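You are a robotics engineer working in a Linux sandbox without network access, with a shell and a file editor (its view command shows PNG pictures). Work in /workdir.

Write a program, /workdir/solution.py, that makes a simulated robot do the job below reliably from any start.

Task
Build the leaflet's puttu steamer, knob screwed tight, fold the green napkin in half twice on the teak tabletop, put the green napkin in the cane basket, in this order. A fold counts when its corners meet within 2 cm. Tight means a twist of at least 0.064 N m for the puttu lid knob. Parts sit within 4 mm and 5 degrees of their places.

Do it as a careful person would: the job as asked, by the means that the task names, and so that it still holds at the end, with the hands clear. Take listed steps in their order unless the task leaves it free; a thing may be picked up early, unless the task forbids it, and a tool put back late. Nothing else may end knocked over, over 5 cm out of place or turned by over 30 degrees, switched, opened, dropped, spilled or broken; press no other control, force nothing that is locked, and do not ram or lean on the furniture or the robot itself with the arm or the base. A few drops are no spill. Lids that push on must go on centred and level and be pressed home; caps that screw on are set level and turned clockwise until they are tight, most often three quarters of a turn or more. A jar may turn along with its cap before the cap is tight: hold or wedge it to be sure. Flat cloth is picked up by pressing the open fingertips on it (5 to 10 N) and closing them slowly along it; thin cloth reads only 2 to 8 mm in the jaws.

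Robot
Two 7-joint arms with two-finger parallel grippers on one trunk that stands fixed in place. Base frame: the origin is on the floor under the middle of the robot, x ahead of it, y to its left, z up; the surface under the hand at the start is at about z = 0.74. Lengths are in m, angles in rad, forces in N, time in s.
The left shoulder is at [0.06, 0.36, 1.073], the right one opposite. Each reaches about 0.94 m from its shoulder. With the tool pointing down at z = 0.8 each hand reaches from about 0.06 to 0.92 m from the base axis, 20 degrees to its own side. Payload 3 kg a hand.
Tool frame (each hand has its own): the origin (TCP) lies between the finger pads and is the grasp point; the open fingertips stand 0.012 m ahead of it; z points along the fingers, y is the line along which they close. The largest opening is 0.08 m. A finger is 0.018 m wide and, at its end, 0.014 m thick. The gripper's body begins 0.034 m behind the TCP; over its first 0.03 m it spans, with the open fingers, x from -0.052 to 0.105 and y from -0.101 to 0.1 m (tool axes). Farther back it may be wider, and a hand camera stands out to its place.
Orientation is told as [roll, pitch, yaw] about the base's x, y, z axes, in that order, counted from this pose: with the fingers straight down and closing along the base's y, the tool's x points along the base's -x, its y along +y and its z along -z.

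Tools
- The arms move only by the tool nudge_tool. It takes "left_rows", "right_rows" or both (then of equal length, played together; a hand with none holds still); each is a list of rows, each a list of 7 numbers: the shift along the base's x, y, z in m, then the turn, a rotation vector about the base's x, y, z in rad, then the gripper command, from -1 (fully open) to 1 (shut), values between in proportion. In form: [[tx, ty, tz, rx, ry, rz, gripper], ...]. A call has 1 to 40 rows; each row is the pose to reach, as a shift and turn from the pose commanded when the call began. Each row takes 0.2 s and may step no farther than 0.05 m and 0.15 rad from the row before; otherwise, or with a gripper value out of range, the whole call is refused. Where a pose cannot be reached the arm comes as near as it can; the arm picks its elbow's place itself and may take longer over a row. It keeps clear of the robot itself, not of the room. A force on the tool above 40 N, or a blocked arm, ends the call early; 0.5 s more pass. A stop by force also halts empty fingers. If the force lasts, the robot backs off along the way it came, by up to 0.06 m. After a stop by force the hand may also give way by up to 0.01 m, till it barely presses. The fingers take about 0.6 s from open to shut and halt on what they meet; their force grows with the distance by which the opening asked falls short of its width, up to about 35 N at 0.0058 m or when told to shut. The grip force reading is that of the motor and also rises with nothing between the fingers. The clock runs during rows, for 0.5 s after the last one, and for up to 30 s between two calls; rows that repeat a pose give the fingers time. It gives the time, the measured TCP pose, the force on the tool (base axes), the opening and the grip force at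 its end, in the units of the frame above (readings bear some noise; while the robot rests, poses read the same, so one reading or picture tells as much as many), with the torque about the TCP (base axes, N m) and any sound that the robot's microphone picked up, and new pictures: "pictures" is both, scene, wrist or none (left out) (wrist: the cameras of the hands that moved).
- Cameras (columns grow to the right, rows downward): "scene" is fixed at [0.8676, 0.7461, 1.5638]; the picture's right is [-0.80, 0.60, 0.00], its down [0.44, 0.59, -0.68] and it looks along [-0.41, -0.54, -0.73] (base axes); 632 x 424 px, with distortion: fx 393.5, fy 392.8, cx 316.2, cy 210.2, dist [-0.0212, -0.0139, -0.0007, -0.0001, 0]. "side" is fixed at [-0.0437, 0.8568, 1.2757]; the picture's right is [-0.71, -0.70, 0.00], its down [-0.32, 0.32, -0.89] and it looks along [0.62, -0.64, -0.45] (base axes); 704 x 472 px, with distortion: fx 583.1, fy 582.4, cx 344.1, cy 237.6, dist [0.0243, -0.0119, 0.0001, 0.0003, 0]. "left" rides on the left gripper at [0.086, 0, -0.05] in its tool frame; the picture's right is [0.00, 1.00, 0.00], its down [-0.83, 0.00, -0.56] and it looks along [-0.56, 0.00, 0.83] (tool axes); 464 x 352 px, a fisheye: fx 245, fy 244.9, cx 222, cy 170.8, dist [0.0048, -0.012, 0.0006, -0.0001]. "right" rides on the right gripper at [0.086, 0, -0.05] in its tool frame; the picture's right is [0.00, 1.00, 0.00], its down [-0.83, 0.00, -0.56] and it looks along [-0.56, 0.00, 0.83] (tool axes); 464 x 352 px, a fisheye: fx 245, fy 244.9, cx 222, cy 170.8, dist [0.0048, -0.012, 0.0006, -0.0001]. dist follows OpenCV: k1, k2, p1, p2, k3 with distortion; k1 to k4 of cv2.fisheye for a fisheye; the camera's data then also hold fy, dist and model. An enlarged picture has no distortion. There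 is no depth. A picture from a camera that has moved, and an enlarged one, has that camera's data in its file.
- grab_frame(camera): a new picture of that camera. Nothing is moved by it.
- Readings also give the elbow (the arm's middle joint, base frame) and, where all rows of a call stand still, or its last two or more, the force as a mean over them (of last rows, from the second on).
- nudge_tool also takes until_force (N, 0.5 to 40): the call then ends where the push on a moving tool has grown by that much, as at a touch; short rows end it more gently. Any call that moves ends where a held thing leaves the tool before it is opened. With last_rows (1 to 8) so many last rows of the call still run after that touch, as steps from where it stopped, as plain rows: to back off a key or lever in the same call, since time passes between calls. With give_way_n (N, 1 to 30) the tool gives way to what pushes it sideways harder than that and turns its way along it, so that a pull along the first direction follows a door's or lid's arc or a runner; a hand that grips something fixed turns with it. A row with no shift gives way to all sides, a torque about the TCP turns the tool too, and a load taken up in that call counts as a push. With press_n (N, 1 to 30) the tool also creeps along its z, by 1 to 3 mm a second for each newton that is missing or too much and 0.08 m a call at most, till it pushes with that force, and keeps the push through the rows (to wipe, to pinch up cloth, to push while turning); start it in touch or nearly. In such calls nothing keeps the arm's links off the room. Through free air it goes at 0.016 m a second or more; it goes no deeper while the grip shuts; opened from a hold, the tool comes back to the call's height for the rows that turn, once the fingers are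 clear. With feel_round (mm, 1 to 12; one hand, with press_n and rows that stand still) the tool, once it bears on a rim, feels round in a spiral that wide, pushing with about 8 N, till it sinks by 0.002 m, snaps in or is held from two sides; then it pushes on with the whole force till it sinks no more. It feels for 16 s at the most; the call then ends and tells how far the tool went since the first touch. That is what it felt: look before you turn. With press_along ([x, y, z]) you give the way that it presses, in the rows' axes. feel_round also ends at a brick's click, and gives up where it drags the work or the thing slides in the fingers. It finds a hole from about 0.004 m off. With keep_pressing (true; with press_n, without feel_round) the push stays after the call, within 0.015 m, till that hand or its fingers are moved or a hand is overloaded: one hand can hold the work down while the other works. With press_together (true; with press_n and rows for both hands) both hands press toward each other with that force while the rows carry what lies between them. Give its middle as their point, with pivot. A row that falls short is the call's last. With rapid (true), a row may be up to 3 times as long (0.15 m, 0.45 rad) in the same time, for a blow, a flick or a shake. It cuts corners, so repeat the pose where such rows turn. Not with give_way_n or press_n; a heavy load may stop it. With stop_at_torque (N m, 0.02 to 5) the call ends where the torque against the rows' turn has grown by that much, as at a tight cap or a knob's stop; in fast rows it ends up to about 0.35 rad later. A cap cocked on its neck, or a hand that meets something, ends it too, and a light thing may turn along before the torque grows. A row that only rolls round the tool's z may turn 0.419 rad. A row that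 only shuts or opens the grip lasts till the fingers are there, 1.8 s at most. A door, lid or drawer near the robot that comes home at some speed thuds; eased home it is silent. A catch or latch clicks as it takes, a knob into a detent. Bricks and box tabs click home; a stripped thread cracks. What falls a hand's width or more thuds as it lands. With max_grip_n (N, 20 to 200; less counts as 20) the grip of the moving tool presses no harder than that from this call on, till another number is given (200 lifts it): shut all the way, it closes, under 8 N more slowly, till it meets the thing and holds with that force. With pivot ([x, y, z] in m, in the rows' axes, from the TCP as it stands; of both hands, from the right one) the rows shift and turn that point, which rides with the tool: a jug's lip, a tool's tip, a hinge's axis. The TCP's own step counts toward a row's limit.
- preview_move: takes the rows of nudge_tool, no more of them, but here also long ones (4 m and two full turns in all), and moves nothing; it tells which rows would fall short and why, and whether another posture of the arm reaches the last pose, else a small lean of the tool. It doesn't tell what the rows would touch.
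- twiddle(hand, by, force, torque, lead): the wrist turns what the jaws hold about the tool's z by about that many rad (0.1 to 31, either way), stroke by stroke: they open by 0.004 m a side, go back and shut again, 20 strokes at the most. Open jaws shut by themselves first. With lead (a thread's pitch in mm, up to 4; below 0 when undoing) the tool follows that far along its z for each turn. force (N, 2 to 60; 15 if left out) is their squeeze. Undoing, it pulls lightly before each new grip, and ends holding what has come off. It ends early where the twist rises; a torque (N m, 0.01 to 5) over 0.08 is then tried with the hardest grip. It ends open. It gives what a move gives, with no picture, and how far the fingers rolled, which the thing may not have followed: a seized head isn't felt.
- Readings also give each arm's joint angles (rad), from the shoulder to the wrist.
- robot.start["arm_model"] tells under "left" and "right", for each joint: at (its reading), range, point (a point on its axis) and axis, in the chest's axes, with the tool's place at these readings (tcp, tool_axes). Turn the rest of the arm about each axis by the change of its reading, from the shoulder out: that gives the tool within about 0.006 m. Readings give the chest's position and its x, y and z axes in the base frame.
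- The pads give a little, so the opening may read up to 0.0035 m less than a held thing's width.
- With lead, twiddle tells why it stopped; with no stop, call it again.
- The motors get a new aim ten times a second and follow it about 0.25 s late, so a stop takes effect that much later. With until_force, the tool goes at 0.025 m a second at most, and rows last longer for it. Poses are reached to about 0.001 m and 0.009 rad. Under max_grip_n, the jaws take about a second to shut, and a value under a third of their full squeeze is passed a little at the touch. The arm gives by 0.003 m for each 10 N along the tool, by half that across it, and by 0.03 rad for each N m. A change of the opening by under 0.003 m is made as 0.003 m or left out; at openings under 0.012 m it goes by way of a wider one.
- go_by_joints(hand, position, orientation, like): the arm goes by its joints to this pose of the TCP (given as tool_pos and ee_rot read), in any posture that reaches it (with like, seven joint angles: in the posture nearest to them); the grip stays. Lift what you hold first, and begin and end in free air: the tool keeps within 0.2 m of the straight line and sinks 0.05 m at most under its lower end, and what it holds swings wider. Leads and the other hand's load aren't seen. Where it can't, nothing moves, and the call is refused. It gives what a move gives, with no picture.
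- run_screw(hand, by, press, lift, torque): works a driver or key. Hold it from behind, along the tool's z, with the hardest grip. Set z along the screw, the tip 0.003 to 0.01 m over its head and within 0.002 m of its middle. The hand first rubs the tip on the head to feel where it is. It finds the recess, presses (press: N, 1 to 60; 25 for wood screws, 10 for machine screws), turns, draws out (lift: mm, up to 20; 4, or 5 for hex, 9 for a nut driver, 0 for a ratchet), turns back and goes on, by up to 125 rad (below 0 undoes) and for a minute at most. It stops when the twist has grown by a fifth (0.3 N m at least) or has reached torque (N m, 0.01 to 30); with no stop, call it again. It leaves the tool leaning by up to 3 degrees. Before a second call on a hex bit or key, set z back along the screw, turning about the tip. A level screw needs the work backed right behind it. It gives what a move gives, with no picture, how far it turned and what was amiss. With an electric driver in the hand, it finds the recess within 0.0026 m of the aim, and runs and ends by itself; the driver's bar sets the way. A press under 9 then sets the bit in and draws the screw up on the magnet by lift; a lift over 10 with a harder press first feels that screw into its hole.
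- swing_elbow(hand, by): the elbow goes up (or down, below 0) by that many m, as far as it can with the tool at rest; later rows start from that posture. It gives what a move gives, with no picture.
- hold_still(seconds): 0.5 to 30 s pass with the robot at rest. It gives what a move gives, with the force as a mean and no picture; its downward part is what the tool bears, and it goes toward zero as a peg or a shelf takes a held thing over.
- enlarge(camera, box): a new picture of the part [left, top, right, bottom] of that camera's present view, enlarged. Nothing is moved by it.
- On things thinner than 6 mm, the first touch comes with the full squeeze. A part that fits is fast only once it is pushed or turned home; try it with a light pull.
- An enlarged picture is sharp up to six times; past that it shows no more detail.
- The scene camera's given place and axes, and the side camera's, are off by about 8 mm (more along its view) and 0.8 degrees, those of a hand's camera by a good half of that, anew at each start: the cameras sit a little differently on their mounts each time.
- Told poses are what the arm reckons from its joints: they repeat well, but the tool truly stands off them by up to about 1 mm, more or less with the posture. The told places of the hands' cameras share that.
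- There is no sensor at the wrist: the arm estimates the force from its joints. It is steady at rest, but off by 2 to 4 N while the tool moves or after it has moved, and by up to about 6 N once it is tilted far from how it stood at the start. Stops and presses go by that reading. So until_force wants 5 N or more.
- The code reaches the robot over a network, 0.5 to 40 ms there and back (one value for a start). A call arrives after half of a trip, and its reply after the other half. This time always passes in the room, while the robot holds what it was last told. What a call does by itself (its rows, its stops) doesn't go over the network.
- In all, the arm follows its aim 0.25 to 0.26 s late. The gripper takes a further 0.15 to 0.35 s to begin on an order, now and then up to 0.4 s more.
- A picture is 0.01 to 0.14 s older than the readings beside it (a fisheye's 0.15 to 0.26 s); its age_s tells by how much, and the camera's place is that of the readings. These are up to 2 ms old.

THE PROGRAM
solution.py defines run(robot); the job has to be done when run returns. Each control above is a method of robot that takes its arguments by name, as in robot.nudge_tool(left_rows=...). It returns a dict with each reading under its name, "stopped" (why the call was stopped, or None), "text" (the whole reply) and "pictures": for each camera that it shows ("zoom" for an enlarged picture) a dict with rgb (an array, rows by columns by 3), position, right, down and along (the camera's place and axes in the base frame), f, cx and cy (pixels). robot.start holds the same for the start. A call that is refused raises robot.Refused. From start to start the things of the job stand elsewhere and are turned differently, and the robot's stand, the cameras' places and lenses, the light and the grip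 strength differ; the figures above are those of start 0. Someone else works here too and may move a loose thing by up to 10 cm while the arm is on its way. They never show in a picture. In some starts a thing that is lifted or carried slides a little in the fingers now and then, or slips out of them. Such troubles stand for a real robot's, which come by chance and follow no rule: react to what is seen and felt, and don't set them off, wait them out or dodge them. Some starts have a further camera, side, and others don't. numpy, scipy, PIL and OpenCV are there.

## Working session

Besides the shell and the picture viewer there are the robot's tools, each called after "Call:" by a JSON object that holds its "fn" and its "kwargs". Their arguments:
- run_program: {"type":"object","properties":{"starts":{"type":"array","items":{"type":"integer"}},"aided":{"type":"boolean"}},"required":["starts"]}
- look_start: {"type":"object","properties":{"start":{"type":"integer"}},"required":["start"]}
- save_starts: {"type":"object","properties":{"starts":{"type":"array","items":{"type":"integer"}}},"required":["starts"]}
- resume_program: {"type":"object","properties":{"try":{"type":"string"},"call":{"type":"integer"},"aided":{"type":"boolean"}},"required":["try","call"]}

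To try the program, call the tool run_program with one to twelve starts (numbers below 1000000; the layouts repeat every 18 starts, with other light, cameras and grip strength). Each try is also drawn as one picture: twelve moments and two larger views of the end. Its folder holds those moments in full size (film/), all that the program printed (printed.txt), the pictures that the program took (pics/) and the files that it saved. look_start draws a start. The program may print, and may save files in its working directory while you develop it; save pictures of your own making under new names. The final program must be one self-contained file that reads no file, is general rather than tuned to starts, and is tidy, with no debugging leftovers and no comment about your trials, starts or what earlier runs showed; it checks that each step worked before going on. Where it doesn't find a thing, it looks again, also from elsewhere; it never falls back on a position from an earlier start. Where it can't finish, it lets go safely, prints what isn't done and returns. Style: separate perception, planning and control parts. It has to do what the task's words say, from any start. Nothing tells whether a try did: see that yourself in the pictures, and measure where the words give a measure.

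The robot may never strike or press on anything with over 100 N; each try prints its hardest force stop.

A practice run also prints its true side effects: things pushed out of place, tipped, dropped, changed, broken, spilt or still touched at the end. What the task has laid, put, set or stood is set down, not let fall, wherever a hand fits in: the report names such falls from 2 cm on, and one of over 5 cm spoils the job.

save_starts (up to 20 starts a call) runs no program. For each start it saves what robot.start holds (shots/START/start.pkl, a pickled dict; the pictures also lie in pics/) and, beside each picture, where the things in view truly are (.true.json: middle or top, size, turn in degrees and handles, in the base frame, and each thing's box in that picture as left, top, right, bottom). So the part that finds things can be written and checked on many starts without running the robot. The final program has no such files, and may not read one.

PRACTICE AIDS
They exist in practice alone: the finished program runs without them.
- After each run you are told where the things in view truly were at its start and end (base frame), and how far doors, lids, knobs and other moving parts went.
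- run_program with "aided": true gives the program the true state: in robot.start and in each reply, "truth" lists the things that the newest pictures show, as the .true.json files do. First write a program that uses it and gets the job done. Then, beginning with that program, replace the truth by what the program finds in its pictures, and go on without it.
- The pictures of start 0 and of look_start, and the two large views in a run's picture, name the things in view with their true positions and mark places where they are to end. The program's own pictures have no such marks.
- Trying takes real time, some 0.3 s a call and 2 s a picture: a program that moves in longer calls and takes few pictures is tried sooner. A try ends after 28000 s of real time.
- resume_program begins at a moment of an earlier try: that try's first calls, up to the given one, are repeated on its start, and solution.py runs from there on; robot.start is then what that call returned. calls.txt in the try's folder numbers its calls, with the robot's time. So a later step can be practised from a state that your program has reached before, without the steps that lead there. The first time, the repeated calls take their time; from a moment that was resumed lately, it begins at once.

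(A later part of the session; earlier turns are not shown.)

```bash
cd /workdir; cat src/22_fit.py src/24_room.py
```

```text
# ---------------------------------------------------------------------------
# Perception: fitting models to edges
# ---------------------------------------------------------------------------

FREE = vec(0.02, 0.02, 0.02, 0.5, 0.5, 0.5)
FLAT = vec(0.02, 0.02, 1e-5, 1e-5, 1e-5, 0.2)
MOUNT_SPREAD = vec(0.003, 0.003, 0.007, 0.006, 0.006, 0.008)
EDGE_NOISE = 0.002
ROUGH, FINE = (0.008, 0.006, 0.004, 0.003, 0.002, 0.0015), (0.003, 0.002, 0.0012, 0.0008)


class Edges:
    """The edges that a picture shows near the contour of a model."""

    def __init__(self, model, pose, view, reach, others=()):
        eye = view.camera().p
        points, tangents = model.contour(pose.inverse() @ eye)
        places = pose @ points
        pixels = view.project(places)
        along = view.project(pose @ (points + 0.001 * tangents)) - pixels
        scale = view.pixels_per_metre(places)
        shown = view.sees(pixels) & (norm(along) > 0.0003 * scale)
        for part, at in others:
            shown &= ~part.hides(at.inverse() @ places, at.inverse() @ eye)
        self.view, self.points, self.scale = view, points[shown], scale[shown]
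        self.normals = unit(along[shown])[:, ::-1] * (1, -1)
        span = max(2.0, reach * np.median(self.scale)) if shown.any() else 2.0
        offsets = np.arange(-np.ceil(2 * span) - 3, np.ceil(2 * span) + 4) / 2
        across = pixels[shown, None] + offsets[:, None] * self.normals[:, None]
        beside = 1.5 * unit(along[shown])[:, None]
        profile = sum(sample(view.raw_colours, across + k * beside) for k in (-1, 0, 1)) / 3
        contrast = model.contrast(profile[:, 4:] - profile[:, :-4])
        offsets = offsets[2:-2]
        peak = np.pad((contrast[:, 1:-1] >= contrast[:, :-2]) & (contrast[:, 1:-1] > contrast[:, 2:]), ((0, 0), (1, 1)))
        best = np.argmax(peak * np.sqrt(contrast) * np.exp(-0.5 * (offsets / span) ** 2), axis=1).clip(1, len(offsets) - 2)
        before, top, after = (contrast[np.arange(len(best)), best + k] for k in (-1, 0, 1))
        self.offsets = offsets[best] + 0.25 * np.clip((after - before) / np.maximum(2 * top - before - after, 1e-6), -1, 1)
        self.strengths = peak.any(axis=1) * np.clip((top - 0.03) / 0.12, 0, 1)
        self.found = pixels[shown] + self.offsets[:, None] * self.normals

    def misses(self, pose, error=None):
        """How far the contour lies off the edges, in metres."""
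        return ((self.view.project(pose @ self.points, error) - self.found) * self.normals).sum(axis=1) / self.scale

    @property
    def agreement(self):
        tolerance = np.maximum(0.8, 0.0005 * self.scale)
        return self.strengths * np.exp(-0.5 * (self.offsets / tolerance) ** 2)


def fit(poses, views, reaches, spread=None, others=(), mount=None):
    """Move the models {model: pose} onto the edges in the views; with a mount, find the camera's place as well."""
    start, error = dict(poses), None if mount is None else mount.error
    spreads = np.concatenate([spread if spread is not None else FLAT if isinstance(model, Slab) else FREE for model in poses])
    spreads = spreads if mount is None else np.r_[spreads, MOUNT_SPREAD]
    change = np.zeros(len(spreads))

    def moved(values):
        return {model: pose.nudged(values[6 * i:6 * i + 6]) for i, (model, pose) in enumerate(start.items())}

    for reach in reaches:
        poses = moved(change)
        hiding = [*others, *((model, pose) for model, pose in poses.items() if isinstance(model, Part))]
        found = [(model, Edges(model, pose, view, reach, [h for h in hiding if h[0] is not model]))
                 for model, pose in poses.items() for view in views]

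        def misses(values):
            placed = moved(values)
            return np.concatenate([edges.misses(placed[model], None if mount is None else error + values[-6:]) for model, edges in found])

        miss = misses(change)
        slopes = np.array([misses(change + 1e-5 * step) - miss for step in np.eye(len(change))]).T / 1e-5
        strengths, step = np.concatenate([edges.strengths for _, edges in found]), np.zeros(len(change))
        for _ in range(4):
            weights = strengths / (1 + ((miss + slopes @ step) / (0.25 * reach)) ** 2) / EDGE_NOISE ** 2
            step = -np.linalg.solve(slopes.T * weights @ slopes + np.diag(spreads ** -2.0), slopes.T * weights @ miss + change / spreads ** 2)
        change += step
        if mount is not None:
            mount.error = error + change[-6:]
    return moved(change)


def agreement(model, pose, views, others=()):
    """The share of the model's contour that the pictures bear out."""
    marks = np.concatenate([Edges(model, pose, view, 0.001, others).agreement for view in views])
    return marks.sum() / (len(marks) + 8)


# ---------------------------------------------------------------------------
# Perception: the table and what stands on it
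# ---------------------------------------------------------------------------

@dataclass
class Room:
    """The table's front edge (x), its ends (y), and where the things on it are. Walls rise at its back and its right end."""
    front: float = 0.24
    ends: tuple = (-0.56, 1.0)
    board: Pose = None
    basket: Pose = None
    leaflet: Pose = None
    napkin: np.ndarray = field(default_factory=lambda: np.empty((0, 3)))
    parts: dict = field(default_factory=dict)

    def on_board(self, points, margin=0.0):
        return np.zeros(points.shape[:-1], bool) if self.board is None else BOARD.covers(self.board.inverse() @ points, margin)

    def in_basket(self, points, margin=0.0):
        return np.zeros(points.shape[:-1], bool) if self.basket is None else BASKET.covers(self.basket.inverse() @ points, margin)

    def floor(self, points):
        """The height of what a thing would stand on."""
        return TABLE + BOARD.size[2] * self.on_board(points) + BASKET_FLOOR * self.in_basket(points)

    def rise(self, point):
        return point[2] - self.floor(point)

    def to_walls(self, points):
        """The distance to the nearest of the walls and the shelf."""
        x, y, z = np.moveaxis(points, -1, 0)
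        return np.min([self.front + TABLE_DEPTH - x, y - self.ends[0], np.maximum(self.front + SHELF_SETBACK - x, SHELF_UNDERSIDE - z)], axis=0)

    def leaflet_points(self):
        x, y = (grid.ravel() for grid in np.meshgrid(np.linspace(0, 1, 45), np.linspace(-0.5, 0.5, 36)))
        return self.leaflet @ np.c_[LEAFLET_DEPTH * x, LEAFLET_WIDTH * y, LEAFLET_HEIGHT * (1 - np.abs(2 * x - 1))]

    def obstacles(self, without=()):
        """Points on everything that stands up from the table."""
        clouds = [pose @ part.surface for part, pose in self.parts.items() if part not in without] + [np.empty((0, 3))]
        if self.basket is not None:
            clouds.append(self.basket @ subdivided(BASKET.corners, 0.006)[0])
        if self.leaflet is not None:
            clouds.append(self.leaflet_points())
        return np.concatenate(clouds)

    def is_open_table(self, points, margin=0.0):
        """Whether the points lie over the table and before the leaflet."""
        inside = (points[..., 0] > self.front + margin) & (points[..., 1] > self.ends[0] + margin) & (points[..., 1] < self.ends[1] - margin)
        if self.leaflet is None:
            return inside
        local = self.leaflet.inverse() @ points
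        return inside & ((local[..., 0] < -margin) | (np.abs(local[..., 1]) > LEAFLET_WIDTH / 2 + margin))


def colour_cast(view):
    """How far the camera shows the teak, which fills most of the picture, off its true colour."""
    colours = view.raw_colours[(view.hidden == 0) & (view.raw_colours[..., WARMTH] > LEAST_WARMTH)]
    return (np.median(colours, axis=0) - TEAK) * (0, 1, 1)


def whole_table(view, height=TABLE):
    return Plan(view, (0.1, -1.0), (1.1, 1.1), height, 0.002)


def find_slab(slab, view, least, most):
    """The pose of the board or the basket: the patch of warm colour with a yellowness between least and most."""
    plan = whole_table(view, TABLE + slab.size[2])
    yellowness = cv2.GaussianBlur(plan.yellowness, (0, 0), 1.5)
    mask = plan.seen & (plan.warmth > LEAST_WARMTH) & (least < yellowness) & (yellowness < most)
    mask = largest_patch(plan.morph(plan.morph(mask, cv2.MORPH_OPEN, 0.014), cv2.MORPH_CLOSE, 0.02))
    if mask.sum() * plan.step ** 2 < 0.35 * slab.size[0] * slab.size[1]:
        raise StepFailed(f"the {slab.name} is not in sight")
    pose = bounding_rectangle(plan.outline(mask))[0]
    return fit({slab: Pose(at_height(pose.p, TABLE), pose.R)}, [view], (0.03, 0.02, 0.012, 0.008, 0.005))[slab]


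def find_board(view):
    return find_slab(BOARD, view, 0.34, 2.0)


def find_basket(view):
    return find_slab(BASKET, view, 0.09, 0.34)


def find_leaflet(plan, front, ends):
    """The middle of the leaflet's front foot, with x toward its back."""
    x, y = plan.grid[..., 0], plan.grid[..., 1]
    pale = plan.seen & (plan.warmth < LEAST_WARMTH) & (plan.yellowness < 0.2)
    pale &= (x > front + 0.3) & (x < front + 0.7) & (y > ends[0]) & (y < ends[1] - 0.02)
    mask = largest_patch(plan.morph(pale, cv2.MORPH_OPEN, 0.03))
    if mask.sum() * plan.step ** 2 < 0.012:
        return None
    hull = cv2.convexHull((1000 * plan.outline(mask)[:, :2]).astype(np.float32))
    corners = np.pad(cv2.approxPolyDP(hull, 8, True)[:, 0] / 1000, ((0, 0), (0, 1)), constant_values=TABLE)
    feet = [(a, b) for a, b in zip(corners, np.roll(corners, 1, axis=0)) if unit(b - a)[1] > 0.9]
    if not feet:
        return None
    first, last = max(feet, key=lambda foot: norm(foot[1] - foot[0]))
    foot = Pose(first, turn(UP * (heading(last - first) - np.pi / 2)))
    local = foot.inverse() @ plan.grid[plan.morph(pale, cv2.MORPH_OPEN, 0.006) & plan.morph(mask, cv2.MORPH_DILATE, 0.06)]
    ends = local[local[:, 0] < 0.012, 1]
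    inner_end = ends.min() + LEAFLET_WIDTH / 2 if abs(first[1]) < abs(last[1]) else ends.max() - LEAFLET_WIDTH / 2
    return Pose(foot @ vec(0, inner_end, 0), foot.R)


def find_room(view):
    plan = whole_table(view)
    top = largest_patch(plan.morph(plan.seen & (plan.warmth > 0.8 * LEAST_WARMTH), cv2.MORPH_OPEN, 0.01))
    if top.mean() < 0.1:
        raise StepFailed("the table is not in sight")
    columns = top.sum(axis=0) * plan.step > 0.1
    front = plan.low[0] + plan.step * np.percentile(top.argmax(axis=0)[columns], 30)
    ends = tuple(plan.grid[0, columns, 1][[0, -1]])
    return Room(front, ends, find_board(view), find_basket(view), find_leaflet(plan, front, ends))


# ---------------------------------------------------------------------------
# Perception: finding the steamer's parts
# ---------------------------------------------------------------------------

GOOD_MATCH, LEAST_MATCH = 0.5, 0.33


def greyness(view, known):
    """How grey each pixel is, as against the warm wood and board; half of it where one of the known point clouds shows."""
    weight = np.ones(view.rgb.shape[:2], np.float32)
    for points in known:
        cv2.fillConvexPoly(weight, cv2.convexHull(view.project(points).clip(-9999, 9999).astype(np.int32)), 0.5)
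    return weight * np.clip((LEAST_WARMTH + 0.1 - view.colours[..., WARMTH]) / 0.2, 0, 1) * (view.colours[..., YELLOWNESS] < 0.25)


class Shades:
    """Tells how grey places look in some views."""

    def __init__(self, views, room, others):
        known = [at @ part.body.surface for part, at in others if room.rise(at.p) < 0.05] + [room.leaflet_points()] * (room.leaflet is not None)
        self.views, self.greys, self.others = views, [greyness(view, known) for view in views], others
        x, y = np.meshgrid(np.arange(room.front, room.front + 0.65, 0.004), np.arange(*room.ends, 0.004))
        spots = np.c_[x.ravel(), y.ravel(), np.zeros(x.size)]
        spots = spots[room.is_open_table(spots)]
        self.spots = spots + np.outer(room.floor(spots), UP)
        self.grey_spots = functools.cache(self.grey_spots)

    def mean(self, pixels):
        """The mean greyness of rows of pixels, given for each view, and the number of views that see them."""
        seen = np.array([view.sees(at) for view, at in zip(self.views, pixels)])
        values = np.array([sample(grey, at) for grey, at in zip(self.greys, pixels)])
        return (values * seen).sum(axis=(0, 2)) / (seen.sum(axis=(0, 2)) + 0.1), seen.mean(axis=2).sum(axis=0)

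    def of(self, points):
        return self.mean([view.project(points) for view in self.views])

    def around(self, points, radius):
        """The mean greyness of circles round the points that face the cameras."""
        circle = ring(radius, 0, 16)[:, :2]
        return self.mean([view.project(points)[:, None] + view.pixels_per_metre(points)[:, None, None] * circle for view in self.views])[0]

    def grey_spots(self, rise):
        """The places, so far over the floor and outside the other parts, that look grey."""
        centres = self.spots + UP * rise
        grey, seen = self.of(centres[:, None])
        centres = centres[(grey > 0.45) & (seen > len(self.views) / 2)]
        for part, at in self.others:
            centres = centres[~part.contains(at.inverse() @ centres, 0.008)]
        return centres


def tipped(tilt, count):
    return [turn(toward(angle) * tilt) for angle in np.arange(count) * 2 * np.pi / count]


def likely_poses(part, shades, turns, count, base=0.0):
    """The poses with these turns, resting so far over the floor, at which the part's main rim best parts grey from warm colour."""
    radius, height = part.body.rims[0]
    found = []
    for R in turns:
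        centres = shades.grey_spots(round(base + (R @ (UP * height))[2] - (part.body.surface @ R.T)[:, 2].min(), 3))
        inner, outer = (shades.of(centres[:, None] + ring(r, 0, 16) @ R.T)[0] for r in (radius - 0.004, radius + 0.005))
        found += [(inner[i] - 0.7 * outer[i], centres[i], R) for i in np.argsort(0.7 * outer - inner)[:200]]
    chosen = []
    for _, centre, R in sorted(found, key=lambda entry: -entry[0]):
        if all(norm(centre - pose @ (UP * height)) > radius / 2 or angle_between(R[:, 2], pose.axis) > 0.4 for pose in chosen):
            chosen.append(Pose(centre - R @ (UP * height), R))
        if len(chosen) == count:
            break
    return chosen


def likely_knobs(shades):
    """The knob, turned all ways, at the one small grey blob that stands free."""
    centres = shades.grey_spots(0.011)
    marks = shades.around(centres, 0.004) / 2 + shades.around(centres, 0.009) / 2 - shades.around(centres, 0.019)
    for part, at in shades.others:
        marks -= np.mean([part.hides(at.inverse() @ centres, at.inverse() @ view.told.p) for view in shades.views], axis=0)
    if not len(marks) or marks.max() < 0.5:
        return []
    centre = centres[(marks > marks.max() - 0.1) & (norm(centres - centres[np.argmax(marks)]) < 0.012)].mean(axis=0)
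    return [Pose(centre - R @ (UP * KNOB.height / 2), R) for R in [np.eye(3), *tipped(0.6, 6), *tipped(np.pi / 2, 12)[:6]]]


def with_handle(part, pose, views):
    """The pose turned about the part's axis to where its handle is, a dark bar between lighter things."""
    if part.handle is None:
        return pose
    poses = [pose @ Pose(np.zeros(3), turn(UP * angle)) for angle in np.arange(120) * np.pi / 60]
    rods = np.array([at @ HANDLE_FRAME @ np.outer(np.linspace(0.052, 0.088, 8), UP) for at in poses])
    darkness = []
    for view in views:
        pixels = view.project(rods)
        colours = sample(view.colours, pixels)
        shade = colours[..., BRIGHTNESS] + 2 * colours[..., WARMTH].clip(0, LEAST_WARMTH + 0.2)
        darkness.append(((np.median(shade) - shade) * view.sees(pixels)).mean(axis=1))
    ridge = darkness - np.maximum(np.roll(darkness, 5, axis=1), np.roll(darkness, -5, axis=1))
    return poses[np.argmax((darkness + 3 * ridge.clip(0)).mean(axis=0))]


def refine(part, pose, views, others=()):
    """The pose that fits the pictures best near the given one, and how well it fits."""
    bare = replace(part, handle=None)
    pose = fit({bare: pose}, views, ROUGH[2 * (part is KNOB):], others=others)[bare]
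    pose = fit({part: with_handle(part, pose, views)}, views, FINE, others=others)[part]
    return pose, agreement(part, pose, views, others)


def guesses(part, shades, room):
    """Groups of poses that the part may have, the likelier groups first."""
    if part is KNOB:
        yield likely_knobs(shades)
        return
    if part in room.parts:
        known = room.parts[part]
        yield [known]
        if room.rise(known.p) > 0.05:
            yield likely_poses(part, shades, [np.eye(3)], 3, room.rise(known.p))
    yield likely_poses(part, shades, [np.eye(3)], 3) + likely_poses(part, shades, tipped(0.3, 8), 2)
    yield likely_poses(part, shades, [turn(vec(np.pi, 0, 0)), *tipped(part.side_tilt, 20)], 24)


def find_part(part, views, room):
    """The part's pose, or None where the views do not show it."""
    others = [(known, pose) for known, pose in room.parts.items() if known is not part]
    best, best_match = None, LEAST_MATCH * (part is not KNOB)
    for group in guesses(part, Shades(views, room, others), room):
        for guess in group:
            pose, match = refine(part, guess, views, others)
            lowest, expected = ((at @ part.surface)[:, 2].min() for at in (pose, guess))
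            if match > best_match and lowest > TABLE - 0.008 and abs(lowest - expected) < 0.018:
                best, best_match = pose, match
        if best_match > GOOD_MATCH:
            break
    return best


def right_way_up(knob, views):
    """The knob's pose with the hole in its foot; None where no view faces either of its ends."""
    ends = (knob, knob @ Pose(UP * KNOB.height, turn(vec(np.pi, 0, 0))))
    facing = np.array([[unit(end.p - view.told.p) @ end.axis for view in views] for end in ends])
    if facing.max() < 0.6:
        return None
    shown = np.argmax(facing.max(axis=1))
    middles = np.array(list(itertools.product(*[np.linspace(-0.002, 0.002, 5)] * 2, [0])))
    darkest = []
    for view in itertools.compress(views, facing[shown] >= 0.6):
        hole, face = (sample(view.colours[..., BRIGHTNESS], view.project(ends[shown] @ (middles[:, None] + ring(r, 0, 16)))) for r in (0.0015, 0.005))
        darkest.append((np.percentile(face, 30, axis=1) - hole.mean(axis=1)).max())
    return ends[shown if np.mean(darkest) > 0.12 else 1 - shown]
```

```bash
cd /workdir; cat src/30_napkin.py src/40_kinematics.py src/42_clearance.py
```

```text
# ---------------------------------------------------------------------------
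# Perception: the napkin
# ---------------------------------------------------------------------------

NAPKIN_SIDE = 0.36
PLAID_STRIPE, PLAID_MARGINS = 0.011, (0.025, 0.035)
OUTLINE_STEP = 0.002


@dataclass(frozen=True, eq=False)
class Tip:
    """A point of the outline that sticks out, the two edges that leave it, and how much it looks like a corner."""
    index: int
    p: np.ndarray
    edges: np.ndarray
    likeness: float

    @property
    def inward(self):
        return unit(self.edges.sum(axis=0))


def is_green(plan):
    return plan.morph(plan.seen & (plan.yellowness > 0.35) & (plan.warmth < 0.3), cv2.MORPH_OPEN, 0.003)


def napkin_patch(plan):
    body = largest_patch(plan.morph(is_green(plan), cv2.MORPH_CLOSE, 0.021))
    if body.sum() * plan.step ** 2 < 0.004:
        raise StepFailed("the napkin is not in sight")
    return body


def rough_napkin(view):
    """Points round the napkin, wherever on the table the view shows it; none where it does not."""
    plan = whole_table(view)
    try:
        return plan.outline(napkin_patch(plan))[::10]
    except StepFailed:
        return np.empty((0, 3))


def evenly_spaced(loop, spacing):
    loop = ndimage.gaussian_filter1d(loop, 1.0, axis=0, mode="wrap")
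    loop = np.r_[loop, loop[:1]]
    along = np.r_[0, np.cumsum(norm(np.diff(loop, axis=0)))]
    return np.stack([np.interp(np.arange(0, along[-1], spacing), along, values) for values in loop.T], axis=1)


class Napkin:
    """The napkin as it lies; its outline runs anticlockwise."""

    def __init__(self, plan, front):
        self.plan = plan
        body = napkin_patch(plan)
        cloth = plan.seen & (plan.warmth < LEAST_WARMTH) & plan.morph(body, cv2.MORPH_DILATE, 0.025) & (body | (plan.grid[..., 0] > front + 0.004))
        self.mask = largest_patch(plan.morph(cloth, cv2.MORPH_OPEN, 0.003) | body)
        self.share = self.mask.sum() * plan.step ** 2 / NAPKIN_SIDE ** 2
        self.whole = not (plan.morph(self.mask, cv2.MORPH_DILATE, 0.007) & ~np.pad(plan.seen[1:-1, 1:-1], 1)).any()
        self.stripes = np.clip(1.25 - 1.5 * plan.yellowness / np.percentile(plan.yellowness[body], 65), 0, 1) * self.mask
        self.outline = evenly_spaced(plan.outline(self.mask), OUTLINE_STEP)
        self.middle = plan.grid[self.mask].mean(axis=0)
        self.tangents = unit(np.roll(self.outline, -6, axis=0) - np.roll(self.outline, 6, axis=0))

    def run(self, index, steps):
        return np.take(self.outline, index + np.asarray(steps), axis=0, mode="wrap")

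    def tips(self):
        ahead, behind = np.roll(self.outline, -12, axis=0) - self.outline, np.roll(self.outline, 12, axis=0) - self.outline
        sharpness = np.where(np.cross(ahead, behind)[:, 2] > 0, (unit(ahead) * unit(behind)).sum(axis=1), -1)
        peaks = (sharpness > -0.85) & (sharpness == ndimage.maximum_filter1d(sharpness, 17, mode="wrap"))
        return [self.tip_at(i) for i in np.flatnonzero(peaks)]

    def tip_at(self, index):
        runs = [self.run(index, way * np.arange(3, 24)) for way in (1, -1)]
        edges = np.array([unit(run[-8:].mean(axis=0) - run[:8].mean(axis=0)) for run in runs])
        first, second = (run.mean(axis=0) for run in runs)
        meeting = first + edges[0] * np.linalg.lstsq(edges.T, second - first, rcond=None)[0][0]
        point = meeting if norm(meeting - self.outline[index]) < 0.006 else self.outline[index]
        return Tip(index, point, edges, self.corner_likeness(point, edges))

    def corner_likeness(self, point, edges):
        """How well the plaid at a tip matches that of a corner which lies flat (1 at best)."""
        u, v = np.meshgrid(*[np.arange(0.003, 0.056, 0.002)] * 2)
        patch = point + u[..., None] * edges[0] + v[..., None] * edges[1]
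        stripes, inside = self.plan.at(self.stripes, patch), self.plan.at(self.mask, patch)
        best = 0.0
        for first, second in itertools.product(np.arange(0.021, 0.039, 0.002), repeat=2):
            pattern = np.maximum(np.abs(u - first) < PLAID_STRIPE / 2, np.abs(v - second) < PLAID_STRIPE / 2)
            best = max(best, np.corrcoef(pattern.ravel(), stripes.ravel() + 1e-9 * u.ravel())[0, 1])
        return best * inside.mean() * np.clip(2 - 2 * abs(edges[0] @ edges[1]) / 0.8, 0, 1)

    def hem_likeness(self):
        """For each point of the outline, how clearly a stripe runs along it as it does along a hem (1 at best)."""
        depths = np.arange(0.006, 0.056, 0.002)
        across = self.plan.at(self.stripes, self.outline[:, None] + depths[:, None] * np.cross(UP, self.tangents)[:, None])
        across = ndimage.median_filter(across, size=(17, 1), mode="wrap")
        return np.max([across[:, np.abs(depths - margin) < 0.0035].mean(axis=1) - 2 * across[:, np.abs(depths - margin) > 0.009].mean(axis=1)
                       for margin in np.arange(0.021, 0.039, 0.002)], axis=0)

    def hem_length(self, tip, way):
        """How many steps the outline goes on as a hem from a corner, anticlockwise (way 1) or clockwise (-1)."""
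        steps = np.arange(20, int(NAPKIN_SIDE / OUTLINE_STEP))
        likeness = np.take(self.hem_likeness, tip.index + way * steps, mode="wrap")
        bend = np.take(self.tangents, tip.index + way * steps, axis=0, mode="wrap") @ (way * tip.edges[(1 - way) // 2])
        return steps[np.argmax(np.cumsum(np.where(np.minimum.accumulate(bend) > 0.5, np.where(likeness > 0.3, 1, -1.5), -9)))]

    def hem_share(self, first, last):
        """The share of the outline, anticlockwise from one tip to another, that looks like a straight hem."""
        steps = (last.index - first.index) % len(self.outline)
        if steps * OUTLINE_STEP > 1.2 * norm(last.p - first.p):
            return 0.0
        return float(np.mean(np.take(self.hem_likeness, first.index + np.arange(steps), mode="wrap") > 0.3))

    def corner_tips(self):
        """The four tips, anticlockwise, that span the most of the napkin."""
        return max(itertools.combinations(self.tips, 4), default=(),
                   key=lambda tips: np.cross(tips[2].p - tips[0].p, tips[3].p - tips[1].p)[2] + 0.004 * sum(tip.likeness for tip in tips))

    @property
    def corners(self):
        return np.array([tip.p for tip in self.corner_tips])

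    @property
    def flatness(self):
        """How like a flat corner the worst of the four is; 0 unless the napkin lies spread out as a square."""
        if not self.corner_tips:
            return 0.0
        sides, diagonals = (norm(self.corners - np.roll(self.corners, k, axis=0)) / NAPKIN_SIDE for k in (1, 2))
        square = self.share > 0.87 and sides.min() > 0.88 and sides.max() < 1.04 and diagonals.min() > 1.27
        return square * min(tip.likeness for tip in self.corner_tips)

    def middle_between(self, first, last):
        """The middle of the full-length edge from first to last (anticlockwise), going by the stripes where all are seen."""
        length, along = norm(last - first), unit(last - first)
        places = np.arange(0, length, 0.001)
        band = first + places[:, None, None] * along + np.arange(0.006, 0.04, 0.002)[:, None] * np.cross(UP, along)
        profile = ndimage.gaussian_filter1d(np.percentile(self.plan.at(self.stripes, band), 30, axis=1), 3)
        stripes = places[signal.find_peaks(profile, height=0.4, distance=25)[0]]
        if len(stripes) != 7:
            return (first + last) / 2
        lead = np.clip((stripes[0] - (length - stripes[-1])) / 2, -0.005, 0.005)
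        return first + along * (stripes[3] - lead)


# ---------------------------------------------------------------------------
# Planning: reach
# ---------------------------------------------------------------------------

class ArmModel:
    """Forward and inverse kinematics of one arm, for many poses at once."""

    def __init__(self, model, chest):
        self.reference = np.array(model["at"])
        self.low, self.high = np.array(model["range"]).T
        self.points = chest @ np.array(model["point"])
        self.axes = unit(np.array(model["axis"]) @ chest.R.T)
        self.tool = chest @ Pose(np.array(model["tcp"]), Rotation.from_matrix(np.array(model["tool_axes"]).T).as_matrix())
        self.shoulder = self.points[0]
        self.handed = np.sign(self.axes[0, 2])

    def azimuth(self, point):
        return heading(point - self.shoulder)

    def forward(self, joints):
        """Tool places, tool axes, and the joints' points and axes for rows of joint angles."""
        count = len(joints)
        R, p = np.tile(np.eye(3), (count, 1, 1)), np.zeros((count, 3))
        points, axes = np.empty((count, 7, 3)), np.empty((count, 7, 3))
        for j in range(7):
            points[:, j], axes[:, j] = R @ self.points[j] + p, R @ self.axes[j]
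            R = R @ turn(np.outer(joints[:, j] - self.reference[j], self.axes[j]))
            p = points[:, j] - R @ self.points[j]
        return R @ self.tool.p + p, R @ self.tool.R, points, axes

    def solve(self, poses):
        """Elbow-up joint angles for the poses, and how far each keeps from the joints' ends (rad)."""
        goal_p, goal_R = np.array([q.p for q in poses]), np.array([q.R for q in poses])
        wrist = goal_p - 0.2 * goal_R[:, :, 2] - self.shoulder
        azimuth = np.arctan2(wrist[:, 1], wrist[:, 0])
        yaw = np.arctan2(-goal_R[:, 1, 0] - goal_R[:, 0, 1], goal_R[:, 1, 1] - goal_R[:, 0, 0])
        middle = (self.low + self.high) / 2
        joints = np.tile(vec(0, 0.4, 0, 2.0, 0, 0.75, 0), (len(poses), 1))
        joints[:, 0] = self.handed * azimuth
        joints[:, 6] = middle[6] + wrap(self.handed * (azimuth - yaw) - middle[6])
        for step in range(30):
            p, R, points, axes = self.forward(joints)
            error = np.c_[goal_p - p, 0.3 * turn_vector(goal_R @ R.transpose(0, 2, 1))]
            J = np.concatenate([np.cross(axes, p[:, None] - points), 0.3 * axes], axis=2)
            J[:, 2] *= 0.0 if step < 22 else 0.5
            change = (J @ np.linalg.solve(J.transpose(0, 2, 1) @ J + 3e-4 * np.eye(6), error[..., None]))[..., 0]
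            change *= np.minimum(1.0, 0.4 / np.maximum(np.abs(change).max(axis=1), 1e-9))[:, None]
            joints = np.clip(joints + change, self.low, self.high)
        room = np.minimum(joints - self.low, self.high - joints)
        room[:, 3] = np.minimum(self.high[3] - joints[:, 3], (joints[:, 3] - 0.55) / 2)
        return joints, np.where(norm(error) < 0.002, room.min(axis=1), -norm(error))

    def yaw(self, joints):
        """About how far the tool is turned round the vertical, counting whole turns."""
        return self.handed * (joints[..., 0] - joints[..., 6])


# ---------------------------------------------------------------------------
# Planning: room for the hand and the arm
# ---------------------------------------------------------------------------

ARM_BALLS = 8


def hand_boxes(opening):
    """The gripper as boxes (low corner, high corner) in the tool frame; the four of the fingers come first."""
    half = opening / 2
    boxes = []
    for side in (-1, 1):
        boxes.append([(-0.009, side * half, -0.008), (0.009, side * (half + 0.014), FINGERTIP)])
        boxes.append([(-0.011, side * half, -0.034), (0.011, side * (half + 0.027), -0.008)])
    boxes += [[(-0.03, -0.102, -0.11), (0.03, 0.102, -0.034)], [(-0.053, -0.04, -0.11), (0.107, 0.04, -0.034)],
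              [(-0.06, -0.06, -0.25), (0.06, 0.06, -0.11)]]
    return np.sort(np.array(boxes), axis=1)


def hand_clearance(poses, boxes, points, most=0.03):
    """For each pose, the least distance from the boxes to the points."""
    room = np.full(len(poses), most)
    middles, halves = boxes.mean(axis=1).astype(np.float32), (np.diff(boxes, axis=1)[:, 0] / 2).astype(np.float32)
    for i, pose in enumerate(poses):
        local = ((points - pose.p) @ pose.R).astype(np.float32)
        local = local[((local > boxes[:, 0].min(axis=0) - most) & (local < boxes[:, 1].max(axis=0) + most)).all(axis=1)]
        if len(local):
            outside = np.abs(local[:, None] - middles) - halves
            room[i] = min(most, (norm(np.maximum(outside, 0)) + np.minimum(outside.max(axis=2), 0)).min())
    return room


def arm_balls(arm, joints):
    """The arm from the elbow to the fingers as balls, the hand's last: centres for each row of joint angles, and radii."""
    p, R, points, axes = arm.forward(joints)
    elbow, wrist, side = points[:, 3], points[:, 4], axes[:, 5]
    balls = [(wrist + share * (elbow - wrist), 0.075) for share in (0.25, 0.5, 0.75, 1.0)]
    balls += [(wrist + way * side, 0.062) for way in (-0.05, 0.05)]
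    balls += [(p + R @ vec(*place), radius) for *place, radius in (
        (0, 0, -0.24, 0.055), (0, 0, -0.18, 0.055), (0, 0.035, -0.125, 0.05), (0, -0.035, -0.125, 0.05),
        (0, 0, -0.07, 0.038), (0, 0.07, -0.07, 0.038), (0, -0.07, -0.07, 0.038), (0.086, 0, -0.055, 0.026),
        (0, 0.03, -0.012, 0.022), (0, -0.03, -0.012, 0.022))]
    return np.stack([centre for centre, _ in balls], axis=1), np.array([radius for _, radius in balls])


def gap_between(first, second):
    """The least gap between two sets of balls, row by row."""
    (a, a_radii), (b, b_radii) = first, second
    return (norm(a[:, :, None] - b[:, None]) - a_radii[:, None] - b_radii).min(axis=(1, 2))


class Space:
    """Judges hand poses by their ease: 1 where there is room to spare, below 0 where the pose cannot be taken."""

    def __init__(self, arms, room, without=()):
        self.arms, self.room = arms, room
        self.points = room.obstacles(without)
        self.tree = cKDTree(self.points)

    def parked(self, hand):
        return Pose(vec(0.4, 0.55, 1.13) if hand == "left" else vec(0.38, self.room.ends[0] + 0.18, 1.05), pointing_down())

    def hand_room(self, poses, opening, most=0.03):
        boxes = hand_boxes(opening)
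        corners = np.array([corner for box in boxes[4:] for corner in itertools.product(*box.T)])
        corners = np.array([pose @ corners for pose in poses])
        to_room = np.minimum(corners[..., 2] - self.room.floor(corners), self.room.to_walls(corners) - 0.02).min(axis=1)
        return np.minimum(hand_clearance(poses, boxes, self.points, most), to_room)

    def arm_room(self, hand, joints):
        centres, radii = arm_balls(self.arms[hand], joints)
        to_things = np.minimum(self.tree.query(centres, distance_upper_bound=0.15)[0], centres[..., 2] - TABLE)
        return (np.minimum(self.room.to_walls(centres), to_things) - radii)[:, :ARM_BALLS].min(axis=1)

    def ease(self, hand, poses, opening, berth=0.012):
        """The ease of each pose, and the joint angles for it."""
        joints, margin = self.arms[hand].solve(poses)
        ease = np.minimum((margin - 0.02) / 0.15, self.arm_room(hand, joints) / 0.03).clip(None, 1)
        open_ones = np.flatnonzero(ease > 0)
        if len(open_ones):
            room = self.hand_room([poses[i] for i in open_ones], opening, berth + 0.002)
            ease[open_ones] = np.minimum(ease[open_ones], (room - 0.002) / berth)
        return ease, joints

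    def mutual_ease(self, joints, most=1):
        """The ease that the two arms leave each other, for rows of joint angles {hand: rows}."""
        return ((gap_between(*(arm_balls(self.arms[hand], joints[hand]) for hand in HANDS)) + 0.04) / 0.05).clip(None, most)

    def lone_ease(self, hand, poses, opening, berth=0.012):
        """As ease, while the other hand is parked."""
        ease, joints = self.ease(hand, poses, opening, berth)
        idle = self.arms[other(hand)].solve([self.parked(other(hand))])[0]
        return np.minimum(ease, 2 * self.mutual_ease({hand: joints, other(hand): idle}, 2) - 2), joints

    def path_ease(self, paths, opening):
        """The least ease along the paths {hand: poses}, which are to be followed without a change of posture."""
        solved = {hand: (self.ease if len(paths) == 2 else self.lone_ease)(hand, path, opening) for hand, path in paths.items()}
        joints = {hand: rows for hand, (_, rows) in solved.items()}
        if max(np.abs(np.diff(rows, axis=0)).max() for rows in joints.values()) > 1.5:
            return -1.0
        return min([ease.min() for ease, _ in solved.values()] + ([self.mutual_ease(joints).min()] if len(paths) == 2 else []))

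    def relaxed(self, hand, pose, least_lean=0.0):
        """The pose leaned so that the wrist is within easy reach and before the shelf; the higher the hand, the more it may lean."""
        shoulder = self.arms[hand].shoulder
        outward = level(pose.p - shoulder)
        wrist = shoulder + unit(outward) * np.clip(norm(outward), 0.36, 0.7 - 0.35 * max(0.0, pose.p[2] - 1.0))
        if pose.p[2] > SHELF_UNDERSIDE - 0.42:
            wrist[0] = min(wrist[0], self.room.front + SHELF_SETBACK - 0.14)
        lean = level(pose.p - wrist) / 0.22
        most = np.clip(4 * (pose.p[2] - TABLE - 0.04), least_lean, 0.55)
        return pose.nudged(np.r_[0, 0, 0, np.cross(unit(lean), UP) * min(norm(lean), most)])

    def lifted(self, hand, pose, height):
        """The pose raised to at least that height, and kept off the shoulder, where the arm could not fold enough."""
        rise = max(0.0, height - pose.p[2])
        outward = level(pose.p - 0.2 * pose.axis - self.arms[hand].shoulder)
        return pose.shifted(UP * rise + unit(outward) * np.clip(0.33 - norm(outward), 0, rise / 2))

    def is_short_way(self, hand, start, goal, joints):
        """Whether the hand can go straight to a near goal with room to spare, and the arm's posture has not strayed."""
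        if norm(goal.p - start.p) > 0.2 or norm(turn_vector(goal.R @ start.R.T)) > 2.2:
            return False
        ease, angles = self.lone_ease(hand, [start.blend(goal, share) for share in np.linspace(0, 1, 12)], FULL_OPENING, 0.02)
        return ease[1:-1].min() > 0.5 and np.abs(np.diff(np.r_[[joints], angles], axis=0)).max() < 0.4

    def route(self, hand, start, goal, opening):
        """The lowest poses over start and goal between which the arm can swing by its joints."""
        arm, routes = self.arms[hand], []
        for height in np.arange(0.88, 1.2, 0.06):
            ends = [self.lifted(hand, pose, height) for pose in (start, goal)]
            joints, margins = arm.solve(ends)
            between = np.linspace(*joints, 14)[1:-1]
            poses = [Pose(p, R) for p, R in zip(*arm.forward(between)[:2])]
            room = min(self.arm_room(hand, between).min(), self.hand_room(poses, opening, 0.05).min())
            routes.append((min(room, 0.04) - (margins[1] < 0) - 0.5 * (margins[0] < 0), ends))
            if routes[-1][0] >= 0.04:
                break
        return max(routes, key=lambda route: route[0])[1]


# ---------------------------------------------------------------------------
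# Planning: where to look from
# ---------------------------------------------------------------------------

LOOKER = "left"
ALL_ROUND = np.arange(24) * np.pi / 12
CAMERA_MOUNT = vec(0.086, 0.0, -0.05)
CAMERA_SLANT = np.radians(34.2)


def viewpoint(point, distance, yaw, elevation, above_axis=0.2):
    """The tool pose from which the hand camera sees the point a little above its axis, clear of the fingers."""
    R = turn(UP * yaw) @ turn(vec(0, elevation - np.pi / 2 + CAMERA_SLANT - above_axis, 0)) @ FINGERS_DOWN
    sight = vec(-np.sin(CAMERA_SLANT - above_axis), 0, np.cos(CAMERA_SLANT - above_axis))
    return Pose(point - R @ (distance * sight + CAMERA_MOUNT), R)


def sight_angles(tool, points):
    """The angles (to the right, downward) at which the hand camera sees the points."""
    local = (tool.inverse() @ points - CAMERA_MOUNT) @ turn(vec(0, -CAMERA_SLANT, 0))
    off_axis = np.arctan2(norm(local[:, :2]), local[:, 2])
    return unit(local[:, 1::-1] * (1, -1)) * off_axis[:, None]


def share_in_sight(tool, points):
    right, down = sight_angles(tool, points).T
    return np.mean((np.abs(right) < 0.85) & (down > -0.67) & (down < 0.28))


def plan_look(space, joints, points, distances, elevations, yaws):
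    """The easiest pose from which the looking hand sees the points; joints are its present angles."""
    middle = (points.min(axis=0) + points.max(axis=0)) / 2
    options = list(itertools.product(enumerate(distances), enumerate(elevations), yaws))
    poses = [viewpoint(middle, distance, yaw, elevation) for (_, distance), (_, elevation), yaw in options]
    ease, angles = space.lone_ease(LOOKER, poses, FULL_OPENING, 0.025)
    ranks = np.array([first + second for (first, _), (second, _), _ in options])
    shown = np.array([share_in_sight(pose, points) for pose in poses])
    score = np.where(ease > 0, np.minimum(ease, 0.7) + 3 * shown - 0.1 * ranks - 0.03 * np.abs(angles - joints).max(axis=1), -np.inf)
    if not np.isfinite(score.max()):
        raise StepFailed(f"there is no place from which to look at {np.round(middle, 2)}")
    return poses[np.argmax(score)]
```

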